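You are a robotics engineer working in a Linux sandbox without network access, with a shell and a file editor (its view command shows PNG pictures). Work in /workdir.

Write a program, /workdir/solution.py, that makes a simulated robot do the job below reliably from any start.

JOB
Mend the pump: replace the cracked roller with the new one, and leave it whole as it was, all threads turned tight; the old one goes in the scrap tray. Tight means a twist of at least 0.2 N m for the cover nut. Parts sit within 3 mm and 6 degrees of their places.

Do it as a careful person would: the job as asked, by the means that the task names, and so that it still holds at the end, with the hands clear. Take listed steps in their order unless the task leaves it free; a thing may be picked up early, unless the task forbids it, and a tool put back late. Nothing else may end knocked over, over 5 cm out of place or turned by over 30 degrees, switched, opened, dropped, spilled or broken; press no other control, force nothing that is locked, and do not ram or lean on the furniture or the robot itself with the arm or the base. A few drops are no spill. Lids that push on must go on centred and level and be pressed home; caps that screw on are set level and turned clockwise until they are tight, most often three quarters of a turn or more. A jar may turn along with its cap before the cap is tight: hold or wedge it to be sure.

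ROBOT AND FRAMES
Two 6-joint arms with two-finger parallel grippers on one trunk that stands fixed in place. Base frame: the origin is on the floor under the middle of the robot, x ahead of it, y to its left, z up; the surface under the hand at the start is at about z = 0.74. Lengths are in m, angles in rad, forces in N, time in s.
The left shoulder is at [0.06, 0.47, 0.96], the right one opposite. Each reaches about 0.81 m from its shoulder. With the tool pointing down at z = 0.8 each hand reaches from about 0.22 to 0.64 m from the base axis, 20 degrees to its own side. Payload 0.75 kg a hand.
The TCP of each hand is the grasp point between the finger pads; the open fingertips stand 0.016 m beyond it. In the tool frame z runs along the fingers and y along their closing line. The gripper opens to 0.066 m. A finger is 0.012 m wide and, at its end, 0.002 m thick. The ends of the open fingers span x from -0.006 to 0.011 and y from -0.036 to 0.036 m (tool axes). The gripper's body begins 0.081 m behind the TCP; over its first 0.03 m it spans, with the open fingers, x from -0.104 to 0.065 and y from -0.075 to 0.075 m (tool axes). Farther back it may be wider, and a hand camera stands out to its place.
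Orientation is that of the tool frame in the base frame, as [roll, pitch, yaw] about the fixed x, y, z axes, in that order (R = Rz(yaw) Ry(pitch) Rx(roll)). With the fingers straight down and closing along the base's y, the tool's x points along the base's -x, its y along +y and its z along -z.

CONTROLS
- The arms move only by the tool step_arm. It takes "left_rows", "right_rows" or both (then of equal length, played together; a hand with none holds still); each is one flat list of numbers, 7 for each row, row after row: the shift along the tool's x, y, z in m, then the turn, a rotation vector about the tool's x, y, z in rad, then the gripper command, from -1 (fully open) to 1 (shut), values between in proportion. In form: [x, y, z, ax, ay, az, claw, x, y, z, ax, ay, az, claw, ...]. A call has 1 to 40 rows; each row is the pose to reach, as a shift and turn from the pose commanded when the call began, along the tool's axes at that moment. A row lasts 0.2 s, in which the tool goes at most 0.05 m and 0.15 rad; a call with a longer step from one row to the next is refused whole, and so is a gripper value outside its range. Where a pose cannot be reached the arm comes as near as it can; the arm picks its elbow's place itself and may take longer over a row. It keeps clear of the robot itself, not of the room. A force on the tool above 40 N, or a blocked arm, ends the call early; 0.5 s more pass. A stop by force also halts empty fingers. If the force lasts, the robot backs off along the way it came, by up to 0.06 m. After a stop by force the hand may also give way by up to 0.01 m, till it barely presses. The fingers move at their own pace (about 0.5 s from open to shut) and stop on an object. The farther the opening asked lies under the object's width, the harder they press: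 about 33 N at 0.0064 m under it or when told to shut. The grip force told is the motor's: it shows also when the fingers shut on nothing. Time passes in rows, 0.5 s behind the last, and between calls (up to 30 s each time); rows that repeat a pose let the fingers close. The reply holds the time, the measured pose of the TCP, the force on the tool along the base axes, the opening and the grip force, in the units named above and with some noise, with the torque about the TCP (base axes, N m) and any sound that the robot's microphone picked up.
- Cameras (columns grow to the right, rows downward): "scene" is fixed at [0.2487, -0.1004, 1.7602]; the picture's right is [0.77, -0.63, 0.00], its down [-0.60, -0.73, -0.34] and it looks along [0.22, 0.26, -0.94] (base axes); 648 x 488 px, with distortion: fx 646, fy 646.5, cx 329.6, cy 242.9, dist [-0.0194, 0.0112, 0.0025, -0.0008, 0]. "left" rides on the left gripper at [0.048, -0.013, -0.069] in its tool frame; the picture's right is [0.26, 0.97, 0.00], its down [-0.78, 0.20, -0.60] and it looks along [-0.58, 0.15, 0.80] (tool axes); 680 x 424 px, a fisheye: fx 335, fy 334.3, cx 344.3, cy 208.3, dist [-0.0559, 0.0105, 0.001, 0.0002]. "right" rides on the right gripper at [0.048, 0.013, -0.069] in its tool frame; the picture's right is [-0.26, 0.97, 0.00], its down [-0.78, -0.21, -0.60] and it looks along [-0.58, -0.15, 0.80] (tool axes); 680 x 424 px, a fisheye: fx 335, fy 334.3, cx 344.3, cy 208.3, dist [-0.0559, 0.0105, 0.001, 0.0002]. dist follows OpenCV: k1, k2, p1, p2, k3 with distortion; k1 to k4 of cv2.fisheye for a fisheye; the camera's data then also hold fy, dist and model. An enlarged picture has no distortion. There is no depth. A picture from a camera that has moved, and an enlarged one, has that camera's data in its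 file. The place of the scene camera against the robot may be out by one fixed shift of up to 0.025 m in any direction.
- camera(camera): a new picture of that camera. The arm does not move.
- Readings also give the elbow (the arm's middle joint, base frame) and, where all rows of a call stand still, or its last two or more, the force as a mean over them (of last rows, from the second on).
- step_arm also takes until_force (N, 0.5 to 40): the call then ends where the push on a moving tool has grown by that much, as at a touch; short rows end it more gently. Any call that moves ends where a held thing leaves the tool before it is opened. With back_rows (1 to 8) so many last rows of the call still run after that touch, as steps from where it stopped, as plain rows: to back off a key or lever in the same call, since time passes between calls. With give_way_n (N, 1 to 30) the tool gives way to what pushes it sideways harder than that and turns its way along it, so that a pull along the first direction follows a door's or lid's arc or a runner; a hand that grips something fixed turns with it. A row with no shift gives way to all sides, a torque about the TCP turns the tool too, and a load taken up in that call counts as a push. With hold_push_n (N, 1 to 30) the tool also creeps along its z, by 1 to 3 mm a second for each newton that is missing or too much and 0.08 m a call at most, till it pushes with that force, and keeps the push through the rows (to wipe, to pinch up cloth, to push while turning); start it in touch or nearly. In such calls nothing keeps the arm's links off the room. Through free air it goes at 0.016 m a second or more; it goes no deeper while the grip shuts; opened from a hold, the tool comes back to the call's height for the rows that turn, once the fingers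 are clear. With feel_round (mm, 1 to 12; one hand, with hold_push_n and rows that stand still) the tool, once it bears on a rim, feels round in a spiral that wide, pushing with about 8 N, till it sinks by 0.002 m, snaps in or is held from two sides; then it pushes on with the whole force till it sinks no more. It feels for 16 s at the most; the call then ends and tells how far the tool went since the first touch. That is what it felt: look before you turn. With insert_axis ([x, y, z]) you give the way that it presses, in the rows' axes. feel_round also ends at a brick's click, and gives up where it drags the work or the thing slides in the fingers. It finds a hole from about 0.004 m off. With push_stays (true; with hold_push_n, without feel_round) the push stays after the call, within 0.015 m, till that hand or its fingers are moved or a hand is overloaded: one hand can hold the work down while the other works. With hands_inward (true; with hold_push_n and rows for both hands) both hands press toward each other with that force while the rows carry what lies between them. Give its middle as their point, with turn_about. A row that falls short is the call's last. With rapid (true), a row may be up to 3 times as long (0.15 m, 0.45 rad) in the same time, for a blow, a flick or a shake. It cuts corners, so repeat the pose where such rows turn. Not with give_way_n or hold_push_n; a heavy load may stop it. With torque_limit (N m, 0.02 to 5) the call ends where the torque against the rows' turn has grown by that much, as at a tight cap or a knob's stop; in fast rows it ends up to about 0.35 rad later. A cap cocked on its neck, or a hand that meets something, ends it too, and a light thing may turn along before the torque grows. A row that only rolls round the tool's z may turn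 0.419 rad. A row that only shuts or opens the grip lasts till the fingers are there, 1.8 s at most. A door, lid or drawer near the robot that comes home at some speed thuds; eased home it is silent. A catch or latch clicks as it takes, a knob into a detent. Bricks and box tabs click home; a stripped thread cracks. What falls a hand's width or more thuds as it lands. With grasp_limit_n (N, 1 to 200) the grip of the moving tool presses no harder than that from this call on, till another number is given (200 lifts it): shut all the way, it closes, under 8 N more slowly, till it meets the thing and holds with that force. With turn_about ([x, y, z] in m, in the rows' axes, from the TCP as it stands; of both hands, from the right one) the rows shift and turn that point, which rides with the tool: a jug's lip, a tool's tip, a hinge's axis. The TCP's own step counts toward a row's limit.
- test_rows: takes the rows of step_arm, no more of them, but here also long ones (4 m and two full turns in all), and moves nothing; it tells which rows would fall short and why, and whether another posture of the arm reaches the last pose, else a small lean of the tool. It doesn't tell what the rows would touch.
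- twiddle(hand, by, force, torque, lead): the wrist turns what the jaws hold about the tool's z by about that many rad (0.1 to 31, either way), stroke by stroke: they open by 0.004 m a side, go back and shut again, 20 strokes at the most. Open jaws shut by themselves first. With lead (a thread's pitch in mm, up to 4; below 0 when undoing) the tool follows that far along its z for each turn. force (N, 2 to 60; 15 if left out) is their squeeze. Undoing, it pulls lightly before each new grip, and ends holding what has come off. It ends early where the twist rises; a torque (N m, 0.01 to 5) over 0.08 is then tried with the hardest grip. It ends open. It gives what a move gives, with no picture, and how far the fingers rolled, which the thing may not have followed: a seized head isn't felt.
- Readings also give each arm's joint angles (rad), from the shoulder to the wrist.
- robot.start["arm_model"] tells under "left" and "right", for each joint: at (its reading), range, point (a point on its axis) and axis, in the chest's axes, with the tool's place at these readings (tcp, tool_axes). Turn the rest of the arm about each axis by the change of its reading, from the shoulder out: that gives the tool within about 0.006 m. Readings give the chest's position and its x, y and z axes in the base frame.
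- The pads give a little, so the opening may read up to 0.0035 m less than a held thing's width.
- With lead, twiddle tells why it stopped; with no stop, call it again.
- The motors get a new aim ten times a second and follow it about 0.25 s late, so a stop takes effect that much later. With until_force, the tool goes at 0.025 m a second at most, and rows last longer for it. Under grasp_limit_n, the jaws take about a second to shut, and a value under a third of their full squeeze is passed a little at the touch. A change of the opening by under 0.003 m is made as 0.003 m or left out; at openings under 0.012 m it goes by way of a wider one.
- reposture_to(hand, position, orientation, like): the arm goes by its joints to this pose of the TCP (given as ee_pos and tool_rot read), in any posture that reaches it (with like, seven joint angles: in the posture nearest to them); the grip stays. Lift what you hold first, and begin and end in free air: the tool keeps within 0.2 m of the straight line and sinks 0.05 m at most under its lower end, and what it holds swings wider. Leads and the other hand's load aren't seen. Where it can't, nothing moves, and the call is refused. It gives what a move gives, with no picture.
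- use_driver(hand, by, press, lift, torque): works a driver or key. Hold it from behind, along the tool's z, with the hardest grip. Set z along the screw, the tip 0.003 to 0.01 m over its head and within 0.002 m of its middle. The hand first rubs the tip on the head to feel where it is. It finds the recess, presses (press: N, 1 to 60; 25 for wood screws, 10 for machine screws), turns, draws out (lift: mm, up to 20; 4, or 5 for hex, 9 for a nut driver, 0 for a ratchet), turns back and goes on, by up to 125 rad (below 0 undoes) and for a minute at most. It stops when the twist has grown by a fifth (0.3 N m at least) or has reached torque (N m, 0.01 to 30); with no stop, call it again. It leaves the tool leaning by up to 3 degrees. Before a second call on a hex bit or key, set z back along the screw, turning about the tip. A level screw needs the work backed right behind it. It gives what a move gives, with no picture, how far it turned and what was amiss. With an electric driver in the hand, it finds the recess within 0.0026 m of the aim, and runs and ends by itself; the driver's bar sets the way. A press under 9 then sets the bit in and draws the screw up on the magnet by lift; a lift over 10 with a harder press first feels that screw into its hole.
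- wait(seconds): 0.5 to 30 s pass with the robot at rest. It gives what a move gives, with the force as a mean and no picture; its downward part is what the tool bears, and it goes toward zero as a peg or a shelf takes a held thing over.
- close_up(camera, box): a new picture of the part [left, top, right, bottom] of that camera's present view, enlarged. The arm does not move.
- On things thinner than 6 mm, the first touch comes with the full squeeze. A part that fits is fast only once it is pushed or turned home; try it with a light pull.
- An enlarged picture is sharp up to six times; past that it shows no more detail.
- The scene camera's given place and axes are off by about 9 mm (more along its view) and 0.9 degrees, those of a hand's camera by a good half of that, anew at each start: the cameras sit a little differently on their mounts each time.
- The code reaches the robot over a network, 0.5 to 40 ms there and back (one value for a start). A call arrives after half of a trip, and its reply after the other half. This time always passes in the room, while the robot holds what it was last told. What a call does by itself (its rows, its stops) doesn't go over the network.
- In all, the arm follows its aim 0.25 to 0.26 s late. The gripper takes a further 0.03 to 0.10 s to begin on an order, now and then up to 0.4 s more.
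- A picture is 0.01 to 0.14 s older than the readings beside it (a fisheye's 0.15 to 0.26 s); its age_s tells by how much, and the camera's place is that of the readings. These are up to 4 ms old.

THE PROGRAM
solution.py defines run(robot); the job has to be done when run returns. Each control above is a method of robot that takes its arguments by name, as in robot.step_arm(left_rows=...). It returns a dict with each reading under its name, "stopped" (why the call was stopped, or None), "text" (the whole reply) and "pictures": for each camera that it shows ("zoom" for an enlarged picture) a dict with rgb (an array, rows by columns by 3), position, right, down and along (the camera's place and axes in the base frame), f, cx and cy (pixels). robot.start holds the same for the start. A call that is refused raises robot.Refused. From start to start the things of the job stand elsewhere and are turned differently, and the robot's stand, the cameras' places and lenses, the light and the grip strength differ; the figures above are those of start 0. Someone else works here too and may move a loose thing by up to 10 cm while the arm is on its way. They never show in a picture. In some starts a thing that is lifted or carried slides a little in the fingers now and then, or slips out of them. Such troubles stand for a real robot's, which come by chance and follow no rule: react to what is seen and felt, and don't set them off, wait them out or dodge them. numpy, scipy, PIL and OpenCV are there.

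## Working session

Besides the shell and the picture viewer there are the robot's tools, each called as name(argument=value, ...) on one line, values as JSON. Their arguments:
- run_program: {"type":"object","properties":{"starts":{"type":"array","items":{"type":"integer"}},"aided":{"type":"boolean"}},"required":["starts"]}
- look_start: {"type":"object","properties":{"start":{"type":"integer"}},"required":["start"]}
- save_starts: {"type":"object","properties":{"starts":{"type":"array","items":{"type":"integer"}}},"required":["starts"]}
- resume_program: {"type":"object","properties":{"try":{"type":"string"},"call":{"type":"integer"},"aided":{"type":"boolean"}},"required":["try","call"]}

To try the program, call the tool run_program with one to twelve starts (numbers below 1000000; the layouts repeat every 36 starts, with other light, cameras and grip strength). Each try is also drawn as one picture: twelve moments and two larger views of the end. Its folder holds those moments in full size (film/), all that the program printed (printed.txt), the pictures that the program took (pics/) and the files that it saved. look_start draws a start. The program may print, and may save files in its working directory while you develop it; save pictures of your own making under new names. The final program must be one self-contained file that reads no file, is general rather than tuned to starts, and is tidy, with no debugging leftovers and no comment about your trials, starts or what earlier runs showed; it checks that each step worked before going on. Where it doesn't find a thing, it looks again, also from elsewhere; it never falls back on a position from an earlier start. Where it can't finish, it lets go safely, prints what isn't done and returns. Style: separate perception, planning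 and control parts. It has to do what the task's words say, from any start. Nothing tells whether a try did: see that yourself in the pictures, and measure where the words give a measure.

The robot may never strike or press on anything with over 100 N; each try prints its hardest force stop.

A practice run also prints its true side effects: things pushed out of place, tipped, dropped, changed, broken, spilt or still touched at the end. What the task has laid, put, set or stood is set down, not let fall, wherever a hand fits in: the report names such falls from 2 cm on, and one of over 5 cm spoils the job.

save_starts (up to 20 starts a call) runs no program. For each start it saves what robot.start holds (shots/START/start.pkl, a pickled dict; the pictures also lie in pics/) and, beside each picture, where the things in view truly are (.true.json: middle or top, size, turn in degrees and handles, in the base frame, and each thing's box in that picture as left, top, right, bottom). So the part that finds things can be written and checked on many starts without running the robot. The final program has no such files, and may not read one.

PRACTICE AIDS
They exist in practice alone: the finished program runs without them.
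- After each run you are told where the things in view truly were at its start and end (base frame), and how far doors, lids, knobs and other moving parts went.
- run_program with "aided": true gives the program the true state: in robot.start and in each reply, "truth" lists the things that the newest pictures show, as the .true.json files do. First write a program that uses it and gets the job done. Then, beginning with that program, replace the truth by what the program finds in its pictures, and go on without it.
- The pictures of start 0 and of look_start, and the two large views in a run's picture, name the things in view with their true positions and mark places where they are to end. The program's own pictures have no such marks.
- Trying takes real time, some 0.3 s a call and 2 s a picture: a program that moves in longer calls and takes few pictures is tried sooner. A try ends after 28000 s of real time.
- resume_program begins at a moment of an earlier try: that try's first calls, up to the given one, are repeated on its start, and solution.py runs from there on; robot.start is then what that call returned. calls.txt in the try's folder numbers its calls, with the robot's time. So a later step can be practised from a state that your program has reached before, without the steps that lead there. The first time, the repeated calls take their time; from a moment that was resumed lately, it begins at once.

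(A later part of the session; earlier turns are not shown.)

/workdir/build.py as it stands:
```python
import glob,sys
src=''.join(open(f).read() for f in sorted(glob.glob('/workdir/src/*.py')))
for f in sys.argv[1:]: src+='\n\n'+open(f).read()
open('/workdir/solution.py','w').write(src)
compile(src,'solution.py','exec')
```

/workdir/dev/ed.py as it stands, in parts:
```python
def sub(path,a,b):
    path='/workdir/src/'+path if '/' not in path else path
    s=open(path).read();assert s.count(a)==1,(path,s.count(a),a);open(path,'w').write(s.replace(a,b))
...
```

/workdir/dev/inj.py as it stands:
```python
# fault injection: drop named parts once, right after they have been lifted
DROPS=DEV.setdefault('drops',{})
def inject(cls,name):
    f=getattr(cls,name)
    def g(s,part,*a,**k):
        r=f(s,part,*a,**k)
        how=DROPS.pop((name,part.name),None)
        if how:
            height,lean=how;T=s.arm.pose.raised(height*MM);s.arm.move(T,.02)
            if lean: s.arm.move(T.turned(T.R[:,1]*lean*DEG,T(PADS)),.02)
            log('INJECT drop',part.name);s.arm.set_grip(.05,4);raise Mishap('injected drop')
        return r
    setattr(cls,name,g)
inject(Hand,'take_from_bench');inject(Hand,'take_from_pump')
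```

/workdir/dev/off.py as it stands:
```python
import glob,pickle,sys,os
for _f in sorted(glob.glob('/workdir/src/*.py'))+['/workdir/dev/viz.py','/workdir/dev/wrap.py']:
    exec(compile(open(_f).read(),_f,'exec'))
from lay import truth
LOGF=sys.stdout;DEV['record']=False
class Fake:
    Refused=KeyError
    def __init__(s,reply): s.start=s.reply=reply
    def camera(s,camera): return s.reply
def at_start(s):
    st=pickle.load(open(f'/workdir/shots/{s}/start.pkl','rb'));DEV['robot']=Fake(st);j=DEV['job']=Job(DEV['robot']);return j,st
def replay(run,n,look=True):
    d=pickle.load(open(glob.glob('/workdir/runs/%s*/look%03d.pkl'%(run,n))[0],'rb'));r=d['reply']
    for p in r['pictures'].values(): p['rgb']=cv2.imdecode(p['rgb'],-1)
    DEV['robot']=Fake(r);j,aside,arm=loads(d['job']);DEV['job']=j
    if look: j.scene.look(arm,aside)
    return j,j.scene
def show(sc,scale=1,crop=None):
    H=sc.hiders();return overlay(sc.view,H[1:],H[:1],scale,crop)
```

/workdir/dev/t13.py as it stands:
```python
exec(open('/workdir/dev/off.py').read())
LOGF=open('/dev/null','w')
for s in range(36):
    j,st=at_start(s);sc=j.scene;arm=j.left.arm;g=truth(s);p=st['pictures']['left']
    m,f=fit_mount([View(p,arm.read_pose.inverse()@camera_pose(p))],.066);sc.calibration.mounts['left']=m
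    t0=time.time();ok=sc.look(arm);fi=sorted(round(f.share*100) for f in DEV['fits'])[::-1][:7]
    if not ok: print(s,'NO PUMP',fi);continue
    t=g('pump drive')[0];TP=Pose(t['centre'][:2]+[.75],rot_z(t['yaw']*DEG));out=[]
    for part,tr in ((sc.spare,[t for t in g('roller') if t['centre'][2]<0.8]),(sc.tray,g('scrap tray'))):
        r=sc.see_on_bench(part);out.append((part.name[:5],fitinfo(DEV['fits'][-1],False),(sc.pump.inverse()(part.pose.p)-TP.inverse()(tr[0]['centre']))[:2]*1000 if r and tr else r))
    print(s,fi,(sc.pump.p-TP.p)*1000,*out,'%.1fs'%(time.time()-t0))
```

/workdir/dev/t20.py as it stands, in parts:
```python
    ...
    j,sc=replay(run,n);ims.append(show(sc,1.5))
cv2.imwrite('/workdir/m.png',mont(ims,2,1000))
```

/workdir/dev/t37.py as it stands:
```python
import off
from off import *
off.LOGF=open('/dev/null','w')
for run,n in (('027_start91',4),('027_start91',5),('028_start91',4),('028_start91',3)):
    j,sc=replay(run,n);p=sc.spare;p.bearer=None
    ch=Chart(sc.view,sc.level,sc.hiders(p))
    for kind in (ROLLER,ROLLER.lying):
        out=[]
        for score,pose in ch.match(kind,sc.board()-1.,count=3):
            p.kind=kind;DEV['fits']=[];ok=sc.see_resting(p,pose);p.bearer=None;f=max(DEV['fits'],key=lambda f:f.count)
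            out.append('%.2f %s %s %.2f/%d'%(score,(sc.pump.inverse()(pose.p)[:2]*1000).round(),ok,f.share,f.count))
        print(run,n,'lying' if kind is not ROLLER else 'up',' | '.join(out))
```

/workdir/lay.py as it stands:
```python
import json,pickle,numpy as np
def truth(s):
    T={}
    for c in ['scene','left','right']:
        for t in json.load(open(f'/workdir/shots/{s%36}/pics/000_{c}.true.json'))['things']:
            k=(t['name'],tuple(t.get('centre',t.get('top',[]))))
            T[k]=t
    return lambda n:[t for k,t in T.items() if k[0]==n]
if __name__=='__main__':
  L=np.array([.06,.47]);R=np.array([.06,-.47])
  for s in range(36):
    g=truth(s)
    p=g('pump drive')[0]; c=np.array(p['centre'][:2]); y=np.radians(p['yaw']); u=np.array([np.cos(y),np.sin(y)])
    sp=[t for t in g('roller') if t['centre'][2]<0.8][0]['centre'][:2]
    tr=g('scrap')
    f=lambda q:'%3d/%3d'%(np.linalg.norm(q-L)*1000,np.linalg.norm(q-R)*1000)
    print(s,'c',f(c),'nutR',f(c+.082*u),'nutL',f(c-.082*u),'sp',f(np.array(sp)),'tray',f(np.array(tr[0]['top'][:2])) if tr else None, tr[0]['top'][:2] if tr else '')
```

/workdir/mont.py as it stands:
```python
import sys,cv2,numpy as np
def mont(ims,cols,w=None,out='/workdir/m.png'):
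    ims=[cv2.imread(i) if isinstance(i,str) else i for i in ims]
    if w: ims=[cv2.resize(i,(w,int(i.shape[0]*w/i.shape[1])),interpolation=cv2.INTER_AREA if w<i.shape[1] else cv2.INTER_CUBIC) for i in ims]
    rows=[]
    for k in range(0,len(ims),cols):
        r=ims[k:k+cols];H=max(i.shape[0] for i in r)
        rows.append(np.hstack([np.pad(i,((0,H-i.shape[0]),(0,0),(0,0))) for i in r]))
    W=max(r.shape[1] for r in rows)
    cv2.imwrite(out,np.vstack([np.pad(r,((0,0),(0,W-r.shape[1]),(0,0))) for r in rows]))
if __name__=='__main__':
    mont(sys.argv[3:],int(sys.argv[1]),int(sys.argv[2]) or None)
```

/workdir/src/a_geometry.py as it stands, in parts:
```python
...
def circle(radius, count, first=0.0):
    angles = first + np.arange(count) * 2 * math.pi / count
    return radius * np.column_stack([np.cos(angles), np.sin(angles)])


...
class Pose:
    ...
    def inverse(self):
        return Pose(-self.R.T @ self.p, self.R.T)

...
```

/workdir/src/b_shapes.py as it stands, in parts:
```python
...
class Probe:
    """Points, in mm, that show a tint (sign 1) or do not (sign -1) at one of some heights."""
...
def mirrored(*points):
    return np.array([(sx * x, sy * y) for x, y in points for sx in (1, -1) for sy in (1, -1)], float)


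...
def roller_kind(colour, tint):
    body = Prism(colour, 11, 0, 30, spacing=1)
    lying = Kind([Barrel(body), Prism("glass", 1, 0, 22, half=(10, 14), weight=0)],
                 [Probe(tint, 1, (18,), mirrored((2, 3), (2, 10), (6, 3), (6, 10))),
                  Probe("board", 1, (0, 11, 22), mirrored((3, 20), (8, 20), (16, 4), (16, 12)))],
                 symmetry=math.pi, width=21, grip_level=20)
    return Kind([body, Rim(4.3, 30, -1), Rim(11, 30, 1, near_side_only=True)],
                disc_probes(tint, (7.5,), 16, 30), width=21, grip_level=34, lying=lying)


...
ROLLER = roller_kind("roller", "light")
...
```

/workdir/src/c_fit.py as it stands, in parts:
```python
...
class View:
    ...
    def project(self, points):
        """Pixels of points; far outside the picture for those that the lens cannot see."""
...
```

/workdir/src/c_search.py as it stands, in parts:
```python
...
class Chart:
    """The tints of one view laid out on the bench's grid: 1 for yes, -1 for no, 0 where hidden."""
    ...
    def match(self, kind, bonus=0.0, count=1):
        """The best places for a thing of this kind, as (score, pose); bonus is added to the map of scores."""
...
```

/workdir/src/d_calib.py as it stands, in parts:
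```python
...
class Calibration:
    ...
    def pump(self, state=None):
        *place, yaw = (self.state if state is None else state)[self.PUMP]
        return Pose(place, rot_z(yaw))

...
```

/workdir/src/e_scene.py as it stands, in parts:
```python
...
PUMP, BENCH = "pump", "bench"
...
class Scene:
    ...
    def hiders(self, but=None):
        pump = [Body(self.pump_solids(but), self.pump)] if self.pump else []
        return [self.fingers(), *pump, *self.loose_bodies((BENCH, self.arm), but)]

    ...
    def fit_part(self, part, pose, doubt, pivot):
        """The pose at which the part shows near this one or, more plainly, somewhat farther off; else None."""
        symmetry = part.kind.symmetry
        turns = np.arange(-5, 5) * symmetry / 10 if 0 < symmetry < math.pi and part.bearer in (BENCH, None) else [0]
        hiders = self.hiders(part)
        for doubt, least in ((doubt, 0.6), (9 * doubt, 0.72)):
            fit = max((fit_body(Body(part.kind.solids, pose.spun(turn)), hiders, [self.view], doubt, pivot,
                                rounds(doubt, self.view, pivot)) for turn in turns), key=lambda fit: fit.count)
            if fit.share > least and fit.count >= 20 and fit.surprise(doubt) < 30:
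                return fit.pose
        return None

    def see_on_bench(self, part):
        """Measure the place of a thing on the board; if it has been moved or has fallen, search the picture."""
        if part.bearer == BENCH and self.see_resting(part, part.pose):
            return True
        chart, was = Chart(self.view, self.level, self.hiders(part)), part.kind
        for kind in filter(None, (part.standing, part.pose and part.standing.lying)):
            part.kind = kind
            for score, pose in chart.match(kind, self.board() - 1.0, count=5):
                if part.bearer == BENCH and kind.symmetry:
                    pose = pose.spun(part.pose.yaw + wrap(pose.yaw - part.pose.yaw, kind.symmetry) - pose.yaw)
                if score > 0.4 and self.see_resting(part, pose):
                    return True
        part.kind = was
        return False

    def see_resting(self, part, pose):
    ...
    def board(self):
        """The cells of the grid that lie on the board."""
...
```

```bash
cd /workdir/dev && python3 - <<'E'
from ed import *
sub('e_scene.py' if False else 'e_scene.py','''                if score > 0.4 and self.see_resting(part, pose):''','''                if score > (0.85 if part.lying else 0.4) and self.see_resting(part, pose):''')
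E
cat ed.py; timeout 560 python3 t13.py
```

```text
def sub(path,a,b):
    path='/workdir/src/'+path if '/' not in path else path
    s=open(path).read();assert s.count(a)==1,(path,s.count(a),a);open(path,'w').write(s.replace(a,b))
def between(path,a,b,new):
    path='/workdir/src/'+path if '/' not in path else path
    s=open(path).read();i=s.index(a);j=s.index(b,i) if b else len(s);open(path,'w').write(s[:i]+new+s[j:])
0 [98] [ 1.8 -1.2  4.1] ('new r', '1.00/180', array([-1.7, -0.8])) ('scrap', '1.00/180', False) 0.8s
1 [98] [2.3 2.2 1.6] ('new r', '0.90/162', array([-1.1,  0.3])) ('scrap', '0.80/158', True) 0.8s
2 [95] [-0.7 -5.3 -0.7] ('new r', '0.93/142', array([-1.2, -0. ])) ('scrap', '0.93/142', False) 0.7s
3 [97] [-5.6  0.8  1.6] ('new r', '0.93/168', array([ 0. , -0.4])) ('scrap', '0.93/168', False) 0.7s
4 [97] [ 1.1  1.1 -0.9] ('new r', '1.00/79', array([-0.4, -0. ])) ('scrap', '1.00/79', False) 0.7s
5 [94] [ 0.3 -1.3 -3. ] ('new r', '0.20/24', False) ('scrap', '0.94/74', array([4.3, 0.9])) 1.0s
6 [97] [-0.9 -1.7 -1.3] ('new r', '1.00/179', array([-0.8, -1.8])) ('scrap', '1.00/179', False) 0.8s
7 [99] [4.4 8.3 0.5] ('new r', '1.00/178', array([-0.5,  1.7])) ('scrap', '1.00/178', False) 0.7s
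8 [94] [-3.3 -2.8  0.9] ('new r', '0.94/170', array([-0.6, -0.5])) ('scrap', '0.94/170', False) 0.7s
9 [97] [-5.2 -2.8 -2.8] ('new r', '1.00/179', array([-0.6,  1.9])) ('scrap', '0.61/77', array([-1.1, 15.6])) 0.8s
10 [89] [-2.3  4.9 -1.6] ('new r', '0.84/156', array([-0. , -0.1])) ('scrap', '0.84/156', False) 0.7s
11 [97] [-4.3 -3.7 -3.6] ('new r', '0.92/164', array([-2.2,  0.3])) ('scrap', '0.66/88', array([-1.2,  1.5])) 0.8s
12 [91] [-20.6  -9.8  -0.6] ('new r', '0.91/166', array([-1.1, -0.3])) ('scrap', '0.91/166', False) 0.7s
13 [93] [-3.5 -1.2  2.6] ('new r', '0.93/161', array([0.1, 0. ])) ('scrap', '0.91/180', True) 0.8s
14 [94] [2.3 3.4 6.7] ('new r', '0.86/157', array([0.1, 0.7])) ('scrap', '0.99/196', array([11.6, -0.3])) 0.8s
15 [97] [-4.5 -5.4  0.2] ('new r', '0.87/147', array([-1.4, -0.1])) ('scrap', '0.87/147', False) 0.7s
16 [92] [-2.5  1.1 -2. ] ('new r', '1.00/45', array([-0.6,  0.1])) ('scrap', '1.00/45', False) 0.7s
17 [94] [-2.2 -3.1 -0.2] ('new r', '0.96/173', array([-0.4, -1.4])) ('scrap', '0.96/97', True) 0.8s
18 [99] [0.3 0.6 0.8] ('new r', '0.30/62', False) ('scrap', '0.30/62', False) 1.2s
19 [95] [1.  5.3 1.6] ('new r', '0.51/103', False) ('scrap', '0.51/103', False) 0.9s
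20 [94] [ 3.8  4.  -1. ] ('new r', '0.95/164', array([ 0.1, -0.6])) ('scrap', '0.95/164', False) 0.8s
21 [95] [-8.6 -5.6 -5.1] ('new r', '0.89/113', array([ 1.1, -0.9])) ('scrap', '0.89/113', False) 0.7s
22 [97] [2.3 1.4 0.9] ('new r', '0.98/170', array([-0.4, -1.2])) ('scrap', '0.64/55', array([13.9, -2.2])) 0.8s
23 [93] [-0.8 13.5  4.1] ('new r', '0.89/109', array([-1. ,  0.2])) ('scrap', '0.81/160', array([2.2, 1. ])) 0.8s
24 [95] [-8.9 -7.2 -3.3] ('new r', '0.14/17', False) ('scrap', '0.14/17', False) 0.8s
25 [96] [-1.4 -1.1 -2.7] ('new r', '0.94/171', array([-0.9,  0.2])) ('scrap', '0.94/171', False) 0.7s
26 [97] [-3.   0.9 -0.8] ('new r', '0.23/39', False) ('scrap', '1.00/198', True) 1.2s
27 [89] [2.5 0.1 6. ] ('new r', '1.00/177', array([-0.6, -1.2])) ('scrap', '1.00/177', False) 0.7s
28 [94] [-0.6  5.5 -5. ] ('new r', '1.00/179', array([1. , 1.2])) ('scrap', '1.00/179', False) 0.7s
29 [95] [ 0.7 -0.3  2.3] ('new r', '1.00/175', array([-0.1, -0.8])) ('scrap', '1.00/175', False) 0.8s
30 NO PUMP [34, 33]
31 [97] [-6.2  2.1  1.3] ('new r', '1.00/178', array([-1.8, -0.1])) ('scrap', '1.00/178', False) 0.7s
32 [94] [ 4.4  6.6 -1.1] ('new r', '0.91/165', array([0.5, 1. ])) ('scrap', '0.72/142', True) 0.8s
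33 [98] [-11.4  -2.3  -2.3] ('new r', '0.94/169', array([-1.8,  1.4])) ('scrap', '0.94/169', False) 0.8s
34 [94] [-5.  -1.6 -0.7] ('new r', '1.00/180', array([-0.5,  0.6])) ('scrap', '0.95/77', array([1.1, 3.9])) 0.8s
35 [95] [-4.9 -2.  -5.4] ('new r', '0.88/162', array([-1. ,  0.3])) ('scrap', '0.88/162', False) 0.8s
```

```bash
cd /workdir && cat > dev/x.py <<'E'
DEV.update(resume='026_start91',first=8,last=9)
DROPS['take_from_bench','new roller']=(-17,44)
E
python3 build.py dev/wrap.py dev/inj.py dev/x.py
```

```text
(no output)
```

resume_program(try="026_start91", call=236, aided=true)

```text
start 91: the program ran to its end; ended at 615 s after 63 calls; force stops 0; side effects: none; picture: runs/029_start91/film.png
truly, at the start (base frame, m): pump drive middle [0.364, 0.185, 0.821], turned -85.0 degrees; roller middle [0.566, 0.093, 0.765], turned 53.0 degrees; roller middle [0.378, 0.165, 0.847], turned -85.0 degrees; roller middle [0.374, 0.208, 0.847], turned -85.0 degrees; roller plate middle [0.364, 0.185, 0.872], turned -85.0 degrees; pump cover middle [0.364, 0.185, 0.884], turned -85.0 degrees; shaft cap middle [0.364, 0.185, 0.891], turned -85.0 degrees; cover nut middle [0.357, 0.267, 0.858], turned -85.0 degrees; cover nut middle [0.37, 0.104, 0.858], turned -85.0 degrees; cracked roller middle [0.339, 0.183, 0.847], turned -85.0 degrees; scrap top [0.519, 0.023, 0.754], turned -180.0 degrees; brown mailer middle [0.415, -0.54, 0.741], turned -90.0 degrees; brown mailer left outer wall middle [0.415, -0.4, 0.741], turned to 0.0 degrees (shut 90.0, open 0.0); brown mailer left front ear middle [0.318, -0.405, 0.741], turned to -0.0 degrees (shut 90.0, open 0.0); brown mailer front wall middle [0.317, -0.54, 0.741], turned to 0.0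 degrees (shut 90.0, open 0.0); brown mailer left wall top middle [0.415, -0.365, 0.741], turned to 0.0 degrees (shut 90.0, open 0.0)
truly, at the end (base frame, m): pump drive middle [0.363, 0.185, 0.821], turned -85.0 degrees; roller middle [0.338, 0.183, 0.847], turned 85.0 degrees; roller middle [0.377, 0.165, 0.847], turned -85.0 degrees; roller middle [0.373, 0.208, 0.847], turned -85.0 degrees; roller plate middle [0.349, 0.405, 0.76], turned -125.0 degrees; pump cover middle [0.509, 0.252, 0.789], turned -70.0 degrees; shaft cap middle [0.375, 0.341, 0.758], turned -157.0 degrees; cover nut middle [0.303, 0.334, 0.758], turned 93.0 degrees; cover nut middle [0.43, 0.333, 0.758], turned 112.0 degrees; cracked roller middle [0.507, 0.03, 0.769], turned -133.0 degrees; scrap top [0.519, 0.023, 0.754], turned -180.0 degrees; brown mailer left front ear middle [0.318, -0.405, 0.741], turned to -0.0 degrees (shut 90.0, open 0.0); brown mailer left wall top middle [0.415, -0.365, 0.741], turned to 0.0 degrees (shut 90.0, open 0.0); brown mailer left inner wall middle [0.415, -0.331, 0.741], turned to 0.0 degrees (shut 90.0, open 0.0); brown mailer left outer wall middle [0.415, -0.4, 0.741], turned to 0.0 degrees (shut 90.0, open 0.0); sample label middle [0.536, -0.235, 0.815], turned -90.0 degrees
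truly, parts that move: brown mailer left outer wall turns from 90 (shut) to 0 (open) degrees: 0 at the start, 0 to 0 on the way, 0 at the end; brown mailer left front ear turns from 90 (shut) to 0 (open) degrees: -0 at the start, -0 to -0 on the way, -0 at the end; brown mailer front wall turns from 90 (shut) to 0 (open) degrees: 0 at the start, 0 to 0 on the way, 0 at the end; brown mailer left wall top turns from 90 (shut) to 0 (open) degrees: 0 at the start, 0 to 0 on the way, 0 at the end; brown mailer left inner wall turns from 90 (shut) to 0 (open) degrees: 0 at the start, 0 to 0 on the way, 0 at the end; brown mailer left back ear turns from 90 (shut) to 0 (open) degrees: 0 at the start, 0 to 0 on the way, 0 at the end
The pump is mended and closed, and the cracked roller is in the scrap tray.
```

```bash
cd /workdir && cut -c1-170 runs/029_start91/log.txt | grep -v 'v off\|v sink' | head -90
```

```text
STEP 8 fit the new roller t=527.2
> take_from_bench new roller t=527
 ['stopped', 'text', 'taken', 'truth', 'pictures']
 # look 1 False 2 0.00/0 d[0. 0. 0.] [0. 0. 0.]
  . fit new roller 1.00/177 d[ 1.4 -0.6  0.5] [ 0.  -0.1 -0. ]
 = see_on_bench new roller -> True TRUE [110. 194.   0.] y138 t0 | est [110.3 195.6   0.3] y85 t0.0
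 ~ settle 5s [0.5 0.5 1. ] [-0.3 -0.4 -0.1]
 # look 2 False 2 0.00/0 d[0. 0. 0.] [0. 0. 0.]
  . fit new roller 0.81/147 d[0.1 0.6 0.9] [-0.1 -0.1  0. ]
 = see_on_bench new roller -> True TRUE [110. 194.   0.] y138 t0 | est [109.8 195.8   0.7] y85 t0.1
 = hold new roller -> None TRUE [109. 195.   1.] y139 t0 | est [109.2 196.4   0.7] y85 t0.1
! t=547.2 None None True w 20.8 F [-4.2  4.2  0.8]
MISHAP Mishap('out of reach') t=547
> get_clear t=547
 > search t=548
  # look 3 True 1 1.00/276 d[-0.2 -0.7 -0.3] [0. 0. 0.]
 > park new roller t=554
  = parking new roller None -> [363.   36.  748.6] TRUE [  1. -98. 269.] y175 t6 | est [   2.  -103.1  267.6] y122 t12.2
  > set_down new roller [362.8  34.6 784.1] t=554
  # look 4 True 1 0.89/178 d[ 0.5  1.3 -0.4] [0.1 0.1 0. ]
   . fit new roller 1.00/177 d[ 0.5  3.4 -0.7] [ 0.1 -0.  -0. ]
  = see_on_bench new roller -> True TRUE [145. -17.   0.] y-104 t0 | est [145.9 -16.1  -0.2] y-158 t0.1
STEP 8 fit the new roller t=568.6
> take_from_bench new roller t=569
 # look 5 True 1 0.99/112 d[-0.4 -0.1 -0.1] [ 0.1  0.  -0. ]
  . fit new roller 0.95/158 d[-0.5 -0.6 -0.4] [ 0.1 -0.  -0. ]
 = see_on_bench new roller -> True TRUE [145. -17.   0.] y-104 t0 | est [145.9 -16.1  -0.1] y-158 t0.1
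 # look 6 False 2 1.00/18 d[-0.1  0.6  0.2] [-0.   0.  -0.1]
  . fit new roller 0.92/153 d[ 0.3  0.4 -0.4] [ 0.1 -0.1 -0. ]
 = see_on_bench new roller -> True TRUE [145. -17.   0.] y-104 t0 | est [145.5 -15.7  -0.2] y-158 t0.1
 ~ settle 4s [ 0.4  0.5 -0.6] [0.2 0.  0.1]
 = hold new roller -> None TRUE [145. -16.   0.] y-104 t0 | est [145.5 -15.   -0.2] y-158 t0.1
> put_in_pump new roller t=586
 # look 7 True 1 0.98/285 d[ 0.2 -0.7  0.1] [-0.  -0.  -0.1]
  . fit new roller 0.98/68 d[ 0.2  0.4 -0.5] [-0.1  1.1 -0. ]
 = see_in_hand new roller -> True TRUE [ -2. -25. 168.] y171 t1 | est [ -1.7 -24.8 167.5] y117 t1.0
 # look 8 True 1 0.94/267 d[ 0.1 -0.2  0.1] [-0.  -0.  -0.1]
  . fit new roller 0.99/57 d[-0.1 -0.   0.1] [ 0.   0.4 -0. ]
 = see_in_hand new roller -> True TRUE [  1. -27. 132.] y171 t1 | est [  1.3 -26.6 131.3] y117 t0.9
 = lower new roller . 0.0820 0.0060 -> True TRUE [ -0. -25.  82.] y170 t2 | est [ -0.  -24.7  81.6] y117 t0.4
 # look 9 True 1 0.88/237 d[-0.1  0.1  0.1] [ 0.  -0.1  0.1]
 . fit new roller 0.92/45 d[ 0.3 -0.4 -0. ] [0. 0. 0.]
= offset_from_seat new roller -> [ 0.4  0.2 -0. ] TRUE [ -0. -25.  82.] y170 t0 | est [  0. -25.  82.] y0 t0.0
END t=615
```

```bash
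cd /workdir && cat > dev/x.py <<'E'
DEV.update(resume='026_start91',first=8,last=9)
DROPS['take_from_bench','new roller']=(-17,-44)
E
python3 build.py dev/wrap.py dev/inj.py dev/x.py
```

```text
(no output)
```

resume_program(try="026_start91", call=236, aided=true)

```text
start 91: the program ran to its end; ended at 592 s after 47 calls; force stops 0; side effects: none; picture: runs/030_start91/film.png
truly, at the start (base frame, m): pump drive middle [0.364, 0.185, 0.821], turned -85.0 degrees; roller middle [0.566, 0.093, 0.765], turned 53.0 degrees; roller middle [0.378, 0.165, 0.847], turned -85.0 degrees; roller middle [0.374, 0.208, 0.847], turned -85.0 degrees; roller plate middle [0.364, 0.185, 0.872], turned -85.0 degrees; pump cover middle [0.364, 0.185, 0.884], turned -85.0 degrees; shaft cap middle [0.364, 0.185, 0.891], turned -85.0 degrees; cover nut middle [0.357, 0.267, 0.858], turned -85.0 degrees; cover nut middle [0.37, 0.104, 0.858], turned -85.0 degrees; cracked roller middle [0.339, 0.183, 0.847], turned -85.0 degrees; scrap top [0.519, 0.023, 0.754], turned -180.0 degrees; brown mailer middle [0.415, -0.54, 0.741], turned -90.0 degrees; brown mailer left outer wall middle [0.415, -0.4, 0.741], turned to 0.0 degrees (shut 90.0, open 0.0); brown mailer left front ear middle [0.318, -0.405, 0.741], turned to -0.0 degrees (shut 90.0, open 0.0); brown mailer front wall middle [0.317, -0.54, 0.741], turned to 0.0 degrees (shut 90.0, open 0.0); brown mailer left wall top middle [0.415, -0.365, 0.741], turned to 0.0 degrees (shut 90.0, open 0.0)
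truly, at the end (base frame, m): pump drive middle [0.363, 0.185, 0.821], turned -85.0 degrees; roller middle [0.565, 0.097, 0.761], turned 53.0 degrees; roller middle [0.377, 0.165, 0.847], turned -85.0 degrees; roller middle [0.373, 0.208, 0.847], turned -85.0 degrees; roller plate middle [0.349, 0.405, 0.76], turned -125.0 degrees; pump cover middle [0.509, 0.252, 0.789], turned -70.0 degrees; shaft cap middle [0.375, 0.341, 0.758], turned -157.0 degrees; cover nut middle [0.303, 0.334, 0.758], turned 93.0 degrees; cover nut middle [0.43, 0.333, 0.758], turned 112.0 degrees; cracked roller middle [0.507, 0.03, 0.769], turned -133.0 degrees; scrap top [0.519, 0.023, 0.754], turned -180.0 degrees; brown mailer left front ear middle [0.318, -0.405, 0.741], turned to -0.0 degrees (shut 90.0, open 0.0); brown mailer left wall top middle [0.415, -0.365, 0.741], turned to 0.0 degrees (shut 90.0, open 0.0); brown mailer left inner wall middle [0.415, -0.331, 0.741], turned to 0.0 degrees (shut 90.0, open 0.0); brown mailer left outer wall middle [0.415, -0.4, 0.741], turned to 0.0 degrees (shut 90.0, open 0.0); sample label middle [0.536, -0.235, 0.815], turned -90.0 degrees
truly, parts that move: brown mailer left outer wall turns from 90 (shut) to 0 (open) degrees: 0 at the start, 0 to 0 on the way, 0 at the end; brown mailer left front ear turns from 90 (shut) to 0 (open) degrees: -0 at the start, -0 to -0 on the way, -0 at the end; brown mailer front wall turns from 90 (shut) to 0 (open) degrees: 0 at the start, 0 to 0 on the way, 0 at the end; brown mailer left wall top turns from 90 (shut) to 0 (open) degrees: 0 at the start, 0 to 0 on the way, 0 at the end; brown mailer left inner wall turns from 90 (shut) to 0 (open) degrees: 0 at the start, 0 to 0 on the way, 0 at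 the end; brown mailer left back ear turns from 90 (shut) to 0 (open) degrees: 0 at the start, 0 to 0 on the way, 0 at the end
Could not fit the new roller: there is no way to get at the new roller. Not done: fit the new roller.
```

```bash
cd /workdir && cut -c1-170 runs/030_start91/log.txt | grep -v 'v off\|v sink' | head -90
```

```text
STEP 8 fit the new roller t=527.2
> take_from_bench new roller t=527
 ['stopped', 'text', 'taken', 'truth', 'pictures']
 # look 1 False 2 0.00/0 d[0. 0. 0.] [0. 0. 0.]
  . fit new roller 1.00/176 d[ 1.5 -0.7  0.3] [-0.  -0.1  0. ]
 = see_on_bench new roller -> True TRUE [110. 194.   0.] y138 t0 | est [110.4 195.7   0.1] y85 t0.0
 # look 2 False 2 0.00/0 d[0. 0. 0.] [0. 0. 0.]
  . fit new roller 0.85/154 d[-0.1  0.6  1. ] [-0.1 -0.1 -0. ]
 = see_on_bench new roller -> True TRUE [110. 194.   0.] y138 t0 | est [109.9 195.7   0.8] y85 t0.1
 = hold new roller -> None TRUE [109. 195.   1.] y138 t0 | est [109.4 196.1   0.8] y85 t0.1
INJECT drop new roller
MISHAP Mishap('injected drop') t=549
> get_clear t=549
 > search t=552
  # look 3 True 1 0.97/389 d[ 0.1 -1.1 -0.3] [-0.   0.  -0.1]
> find new roller t=559
 > search new roller t=559
  # look 4 True 1 0.97/376 d[-0.2  0.2 -0.2] [0. 0. 0.]
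   . fit new roller 0.41/74 d[ 1.5 -3.  -0.1] [ 0.  -0.1  0. ]
   . fit new roller 0.41/79 d[  2.4 -11.5   0.2] [-0. -0. -0.]
  = see_on_bench new roller -> False 
  # look 5 True 1 0.94/248 d[ 0.3 -0.3 -0. ] [-0.  -0.  -0.1]
   . fit new roller 0.42/75 d[ 18.9 -19.5   0. ] [-0. -0.  0.]
   . fit new roller 0.38/41 d[-13.7  -2.6   0.1] [0. 0. 0.]
   . fit new roller 0.41/72 d[-19.7  30.5  -0.9] [-0.  0. -0.]
   . fit new roller 0.36/45 d[  9.2 -25.3   0.4] [-0.  -0.  -1.7]
   . fit new roller 0.57/72 d[ 51.8 -27.4   0.1] [-0.  -0.1 -2.8]
   . fit new roller 0.63/80 d[ -5.  -23.1   0.3] [-0.  -0.   0.1]
  = see_on_bench new roller(lying) -> True TRUE [105. 194.  -4.] y138 t90 | est [322.3 122.5   0.3] y179 t0.0
STEP 8 fit the new roller t=564.8
> take_from_bench new roller(lying) t=565
MISHAP Mishap('there is no way to get at the new roller') t=566
> get_clear t=566
 > search t=568
  # look 6 True 1 0.98/387 d[-0.1 -0.3 -0.4] [-0.   0.   0.1]
STEP 8 fit the new roller t=571.8
> take_from_bench new roller(lying) t=572
MISHAP Mishap('there is no way to get at the new roller') t=573
> get_clear t=573
 > search t=574
  # look 7 True 1 0.97/391 d[ 0.1  0.2 -0.1] [0. 0. 0.]
STEP 8 fit the new roller t=575.5
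> take_from_bench new roller(lying) t=576
MISHAP Mishap('there is no way to get at the new roller') t=577
> get_clear t=577
 > search t=578
  # look 8 True 1 0.97/382 d[ 0.1  0.1 -0.1] [ 0.  0. -0.]
STEP 8 fit the new roller t=579.6
> take_from_bench new roller(lying) t=580
MISHAP Mishap('there is no way to get at the new roller') t=581
> get_clear t=581
 > search t=582
  # look 9 True 1 0.96/369 d[-0.3 -0.  -0.3] [0.  0.  0.1]
STEP 8 fit the new roller t=583.3
> take_from_bench new roller(lying) t=583
MISHAP Mishap('there is no way to get at the new roller') t=585
> get_clear t=585
 > search t=586
  # look 10 True 1 0.97/374 d[-0.1 -0.  -0.1] [ 0.   0.  -0.1]
END t=592
```

```bash
cd /workdir/dev && cat viz.py && cat > t38.py <<'E'
import off,sys
from off import *
off.LOGF=open('/dev/null','w')
run=sys.argv[1];ims=[]
for n in map(int,sys.argv[2:]):
    j,sc=replay(run,n);p=sc.spare;p.bearer=None
    ch=Chart(sc.view,sc.level,sc.hiders(p))
    im=np.array(sc.robot.reply['pictures'][sc.arm.side]['rgb']).copy()
    for kind in (ROLLER,ROLLER.lying):
        out=[]
        for score,pose in ch.match(kind,sc.board()-1.,count=4):
            p.kind=kind;DEV['fits']=[];ok=sc.see_resting(p,pose);p.bearer=None;f=max(DEV['fits'],key=lambda f:f.count)
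            out.append('%.2f %s %s %.2f/%d'%(score,(sc.pump.inverse()(pose.p)[:2]*1000).round(),ok,f.share,f.count))
            u=sc.view.project(pose.p[None])[0].astype(int);cv2.circle(im,tuple(u),14,(255,0,0) if kind is ROLLER else (0,255,0),1)
        print(run,n,'lying' if kind is not ROLLER else 'up',' | '.join(out))
    ims.append(im)
from PIL import Image
Image.fromarray(np.vstack(ims)).resize((1020,int(636*len(ims)))).save('/workdir/m.png')
E
python3 t38.py 030_start91 4 5
```

```text
import sys;sys.path.insert(0,'/workdir')
from mont import mont
def overlay(view,bodies,others=(),scale=1,crop=None,gamma=1.0,reach=3):
    im=np.ascontiguousarray((255*(view.rgb/255)**gamma).astype(np.uint8)[:,:,::-1])
    x0,y0=0,0
    if crop is not None: x0,y0=crop[:2]; im=im[crop[1]:crop[3],crop[0]:crop[2]]
    im=cv2.resize(im,None,fx=scale,fy=scale,interpolation=cv2.INTER_CUBIC)
    for b in bodies:
        c=visible_contour(b,[o for o in list(bodies)+list(others) if o is not b],view)
        if len(c)==0: continue
        px,n=image_frame(c,b.pose,view)
        off,tr=find_edges(c,px,n,view,reach)
        for p,o,t in zip(px,off,tr):
            col=(0,255,0) if abs(o)<1 and t>.1 else (0,0,255)
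            cv2.circle(im,tuple(int(v*16) for v in (p-(x0,y0)+.5)*scale-.5),14,col,-1,cv2.LINE_AA,4)
    return im
030_start91 4 up 0.52 [ 245. -101.] False 0.41/74 | 0.50 [164. -94.] False 0.41/79 | 0.39 [296.   3.] False 0.22/26 | 0.38 [ 60. 204.] False 0.21/28
030_start91 4 lying 0.74 [ 37. 218.] False 0.37/46 | 0.69 [-279.   49.] False 0.40/37 | 0.68 [-282.    4.] False 0.34/43 | 0.64 [-288.  -28.] False 0.34/43
030_start91 5 up 0.59 [ 75. 178.] False 0.42/75 | 0.41 [-234.  -61.] False 0.38/41 | 0.46 [129. 213.] False 0.41/72 | 0.37 [265. -30.] False 0.10/24
030_start91 5 lying 0.98 [286.  -2.] False 0.36/45 | 0.98 [291.  58.] False 0.57/72 | 0.97 [300. 129.] True 0.63/80 | 0.97 [298. 108.] False 0.52/66
```

View /workdir/m.png

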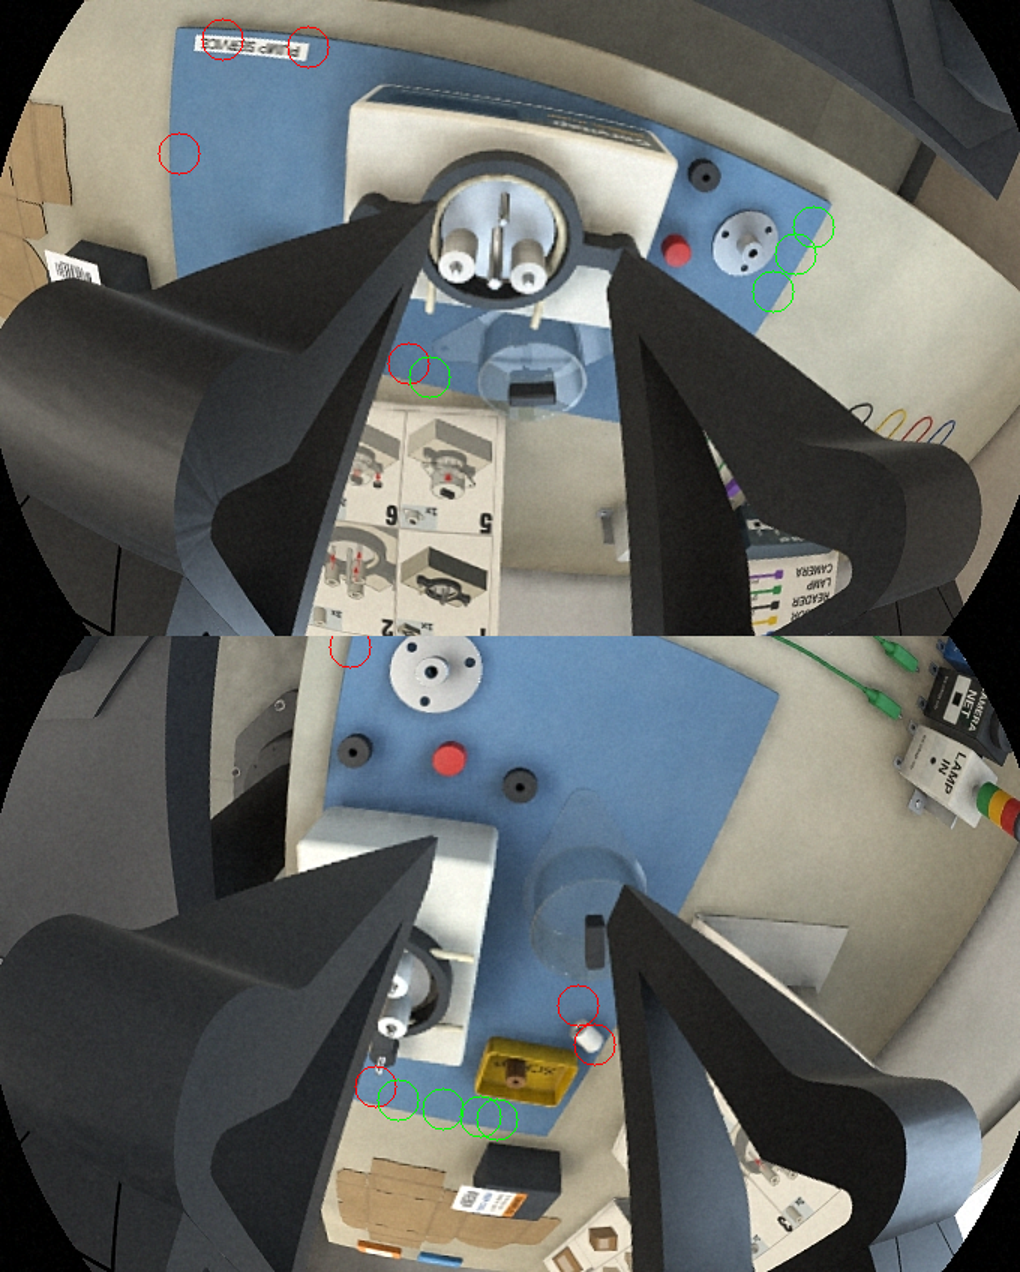

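```bash
cd /workdir/dev && python3 - <<'E'
from ed import *
sub('b_shapes.py','''[Probe(tint, 1, (18,), mirrored((2, 3), (2, 10), (6, 3), (6, 10))),
                  Probe("board", 1, (0, 11, 22), mirrored((3, 20), (8, 20), (16, 4), (16, 12)))],''','''[Probe(tint, 1, (13,), mirrored((2, 3), (2, 11), (6, 3), (6, 11))),
                  Probe("board", 1, (11,), mirrored((3, 25), (12, 24), (18, 4), (18, 14)))],''')
sub('e_scene.py','''        turns = np.arange(-5, 5) * symmetry / 10 if 0 < symmetry < math.pi and part.bearer in (BENCH, None) else [0]
''','''        turnable = (part.lying or 0 < symmetry < math.pi) and part.bearer in (BENCH, None)
        turns = np.arange(-5, 5) * symmetry / 10 if turnable else [0]
''')
sub('e_scene.py','(0.85 if part.lying else 0.4)','(0.65 if part.lying else 0.4)')
E
python3 t38.py 030_start91 4 5; python3 t37.py
```

```text
030_start91 4 up 0.52 [ 245. -101.] False 0.41/74 | 0.50 [164. -94.] False 0.41/79 | 0.39 [296.   3.] False 0.22/26 | 0.38 [ 60. 204.] False 0.21/28
030_start91 4 lying 0.52 [176. -92.] False 0.52/65 | 0.55 [ 248. -101.] False 0.49/62 | 0.46 [308.   5.] False 0.38/48 | 0.47 [ 59. 222.] True 0.60/52
030_start91 5 up 0.59 [ 75. 178.] False 0.42/75 | 0.41 [-234.  -61.] False 0.38/41 | 0.46 [129. 213.] False 0.41/72 | 0.37 [265. -30.] False 0.10/24
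030_start91 5 lying 0.72 [100. 188.] True 0.99/125 | 0.50 [-144.   79.] False 0.24/30 | 0.50 [-157.   26.] False 0.24/28 | 0.49 [113. 205.] False 0.59/72
027_start91 4 up 0.55 [164. -94.] False 0.41/79 | 0.48 [ 244. -101.] False 0.40/81 | 0.38 [ 60. 204.] False 0.36/40
027_start91 4 lying 0.56 [176. -92.] False 0.47/59 | 0.54 [ 247. -101.] False 0.46/58 | 0.45 [307.   2.] False 0.37/47
027_start91 5 up 0.62 [ 27. 110.] False 0.39/72 | 0.40 [-234.  -61.] False 0.25/43 | 0.47 [126. 213.] False 0.31/31
027_start91 5 lying 0.93 [ 36. 109.] True 0.75/94 | 0.50 [-144.   79.] False 0.17/22 | 0.50 [-158.   26.] False 0.22/24
028_start91 4 up 0.52 [ 244. -101.] False 0.42/82 | 0.47 [163. -94.] False 0.41/75 | 0.40 [295.   3.] False 0.19/28
028_start91 4 lying 0.51 [176. -92.] False 0.46/58 | 0.56 [ 250. -101.] False 0.44/55 | 0.46 [307.   5.] False 0.36/45
028_start91 3 up 0.61 [ 244. -101.] False 0.46/89 | 0.46 [163. -94.] False 0.40/79 | 0.41 [295.   3.] False 0.19/21
028_start91 3 lying 0.59 [ 250. -101.] False 0.44/56 | 0.48 [179. -92.] False 0.45/57 | 0.45 [ 61. 222.] False 0.33/41
```

```bash
cd /workdir && python3 build.py dev/wrap.py dev/inj.py dev/x.py
```

```text
(no output)
```

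resume_program(try="026_start91", call=236, aided=true)

```text
start 91: the program ran to its end; ended at 750 s after 127 calls; force stops 0; side effects: none; picture: runs/031_start91/film.png
truly, at the start (base frame, m): pump drive middle [0.364, 0.185, 0.821], turned -85.0 degrees; roller middle [0.566, 0.093, 0.765], turned 53.0 degrees; roller middle [0.378, 0.165, 0.847], turned -85.0 degrees; roller middle [0.374, 0.208, 0.847], turned -85.0 degrees; roller plate middle [0.364, 0.185, 0.872], turned -85.0 degrees; pump cover middle [0.364, 0.185, 0.884], turned -85.0 degrees; shaft cap middle [0.364, 0.185, 0.891], turned -85.0 degrees; cover nut middle [0.357, 0.267, 0.858], turned -85.0 degrees; cover nut middle [0.37, 0.104, 0.858], turned -85.0 degrees; cracked roller middle [0.339, 0.183, 0.847], turned -85.0 degrees; scrap top [0.519, 0.023, 0.754], turned -180.0 degrees; brown mailer middle [0.415, -0.54, 0.741], turned -90.0 degrees; brown mailer left outer wall middle [0.415, -0.4, 0.741], turned to 0.0 degrees (shut 90.0, open 0.0); brown mailer left front ear middle [0.318, -0.405, 0.741], turned to -0.0 degrees (shut 90.0, open 0.0); brown mailer front wall middle [0.317, -0.54, 0.741], turned to 0.0 degrees (shut 90.0, open 0.0); brown mailer left wall top middle [0.415, -0.365, 0.741], turned to 0.0 degrees (shut 90.0, open 0.0)
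truly, at the end (base frame, m): pump drive middle [0.363, 0.185, 0.821], turned -85.0 degrees; roller middle [0.653, 0.005, 0.751], turned -12.0 degrees; roller middle [0.377, 0.165, 0.847], turned -85.0 degrees; roller middle [0.373, 0.208, 0.847], turned -85.0 degrees; roller plate middle [0.349, 0.405, 0.76], turned -125.0 degrees; pump cover middle [0.509, 0.252, 0.789], turned -70.0 degrees; shaft cap middle [0.375, 0.341, 0.758], turned -157.0 degrees; cover nut middle [0.303, 0.334, 0.758], turned 93.0 degrees; cover nut middle [0.43, 0.333, 0.758], turned 112.0 degrees; cracked roller middle [0.508, 0.029, 0.769], turned -134.0 degrees; scrap top [0.52, 0.021, 0.754], turned 179.0 degrees; brown mailer left front ear middle [0.318, -0.405, 0.741], turned to -0.0 degrees (shut 90.0, open 0.0); brown mailer left wall top middle [0.415, -0.365, 0.741], turned to 0.0 degrees (shut 90.0, open 0.0); brown mailer left inner wall middle [0.415, -0.331, 0.741], turned to 0.0 degrees (shut 90.0, open 0.0); brown mailer left outer wall middle [0.415, -0.4, 0.741], turned to 0.0 degrees (shut 90.0, open 0.0); sample label middle [0.536, -0.235, 0.815], turned -90.0 degrees
truly, parts that move: brown mailer left outer wall turns from 90 (shut) to 0 (open) degrees: 0 at the start, 0 to 0 on the way, 0 at the end; brown mailer left front ear turns from 90 (shut) to 0 (open) degrees: -0 at the start, -0 to -0 on the way, -0 at the end; brown mailer front wall turns from 90 (shut) to 0 (open) degrees: 0 at the start, 0 to 0 on the way, 0 at the end; brown mailer left wall top turns from 90 (shut) to 0 (open) degrees: 0 at the start, 0 to 0 on the way, 0 at the end; brown mailer left inner wall turns from 90 (shut) to 0 (open) degrees: 0 at the start, 0 to 0 on the way, 0 at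 the end; brown mailer left back ear turns from 90 (shut) to 0 (open) degrees: 0 at the start, 0 to 0 on the way, 0 at the end
Could not fit the new roller: the new roller does not show in its place. Not done: fit the new roller.
```

```bash
cd /workdir && cut -c1-170 runs/031_start91/log.txt | grep -v 'v off\|v sink\|\. fit' | sed -n '10,80p'
```

```text
MISHAP Mishap('injected drop') t=551
> get_clear t=551
 > search t=552
  ! t=556.0 stopped in row 3 (left hand): the held thing left the tool; the commanded pose is now the measured one thud False w 0.0 F [0.3 0.3 0.2]
> get_clear t=556
 > search t=558
  # look 3 True 1 0.97/392 d[-0.3 -1.1 -0.4] [-0.   0.  -0.1]
> find new roller t=563
 > search new roller t=563
  # look 4 True 1 0.97/366 d[-0.1 -0.  -0.3] [0. 0. 0.]
  = see_on_bench new roller -> False 
  # look 5 True 1 0.92/243 d[-0.   0.2 -0.2] [ 0.   0.  -0.1]
  = see_on_bench new roller -> False 
  # look 6 True 1 1.00/373 d[0.2 0.  0. ] [0.  0.  0.1]
  = see_on_bench new roller -> False 
  # look 7 True 1 0.95/310 d[ 1.  -0.2 -0.2] [ 0.  -0.   0.1]
  = see_on_bench new roller -> False 
  # look 8 True 1 0.98/293 d[-0.4  0.9  0.1] [ 0.  0. -0.]
  = see_on_bench new roller -> False 
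  # look 9 True 1 1.00/434 d[ 0.2 -0.4  0. ] [ 0.  -0.  -0.2]
  = see_on_bench new roller -> False 
 # look 10 True 1 0.95/285 d[-0.3  0.3  0.1] [ 0.  -0.   0.2]
  # look 11 True 1 0.95/284 d[-0.   0.   0.1] [ 0. -0.  0.]
  # look 12 True 1 0.96/278 d[-0.3  0.1  0.1] [ 0.  -0.  -0.1]
  # look 13 True 1 0.99/309 d[ 0.1 -0.1  0. ] [-0.  -0.   0.1]
> get_clear t=604
 > search t=605
  # look 14 True 1 0.96/375 d[-0.3 -0.7 -0.3] [ 0.   0.  -0.1]
> find new roller t=608
 > search new roller t=608
  # look 15 True 1 0.97/380 d[ 0.3 -0.2 -0.2] [-0.  0. -0.]
  = see_on_bench new roller -> False 
  # look 16 True 1 0.92/246 d[-0.2  0.1 -0.1] [ 0.   0.  -0.1]
  = see_on_bench new roller -> False 
  # look 17 True 1 1.00/374 d[ 0.3  0.1 -0.1] [0.  0.  0.1]
  = see_on_bench new roller -> False 
  # look 18 True 1 0.95/304 d[ 0.2 -0.2 -0.3] [ 0.  -0.   0.1]
  = see_on_bench new roller -> False 
  # look 19 True 1 0.97/272 d[0.  1.2 0. ] [-0.  -0.  -0.1]
  = see_on_bench new roller -> False 
  # look 20 True 1 0.99/433 d[-0.1 -0.5 -0.1] [ 0. -0.  0.]
  = see_on_bench new roller -> False 
 # look 21 True 1 0.95/255 d[-0.1  0.2 -0.2] [ 0. -0.  0.]
  # look 22 True 1 0.95/255 d[ 0.   0.  -0.1] [ 0. -0. -0.]
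  # look 23 True 1 0.96/282 d[ 0.  -0.3  0.1] [ 0. -0.  0.]
  # look 24 True 1 0.98/320 d[-0.3 -0.3 -0.1] [-0.  -0.   0.1]
> get_clear t=650
 > search t=651
  # look 25 True 1 0.97/372 d[-0.1 -0.3 -0.3] [ 0.   0.  -0.1]
> find new roller t=654
 > search new roller t=654
  # look 26 True 1 0.97/382 d[-0.3  0.1 -0.1] [0. 0. 0.]
  = see_on_bench new roller -> False 
  # look 27 True 1 0.92/243 d[ 0.5 -0.1 -0.2] [ 0. -0. -0.]
  = see_on_bench new roller -> False 
  # look 28 True 1 1.00/369 d[-0.  -0.5 -0.3] [-0.  0. -0.]
  = see_on_bench new roller -> False 
  # look 29 True 1 0.95/303 d[ 0.6 -0.1 -0.1] [ 0.  -0.   0.1]
  = see_on_bench new roller -> False 
  # look 30 True 1 0.97/279 d[-0.8  1.2  0.1] [-0.   0.  -0.1]
  = see_on_bench new roller -> False 
  # look 31 True 1 0.99/432 d[0.6 0.4 0.1] [ 0.1 -0.1  0. ]
  = see_on_bench new roller -> False 
 # look 32 True 1 0.94/254 d[-0.1  0.2  0.3] [ 0.  -0.   0.1]
  # look 33 True 1 0.94/253 d[-0.   0.   0.3] [ 0. -0.  0.]
  # look 34 True 1 0.96/274 d[-0.2 -0.3 -0.1] [ 0.  -0.  -0.1]
  # look 35 True 1 0.98/332 d[-0.  -0.1  0.1] [ 0. -0.  0.]
> get_clear t=696
 > search t=697
  # look 36 True 1 0.97/381 d[-0.3 -0.6 -0.2] [-0.  0.  0.]
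> find new roller t=700
```

```bash
cd /workdir && sed -i "s/s.arm.set_grip(.05,4);raise/s.arm.set_grip(.05,8);s.arm.move(s.plan.within_reach(s.arm.pose.raised(.05)),.02);raise/" dev/inj.py && python3 build.py dev/wrap.py dev/inj.py dev/x.py
```

```text
(no output)
```

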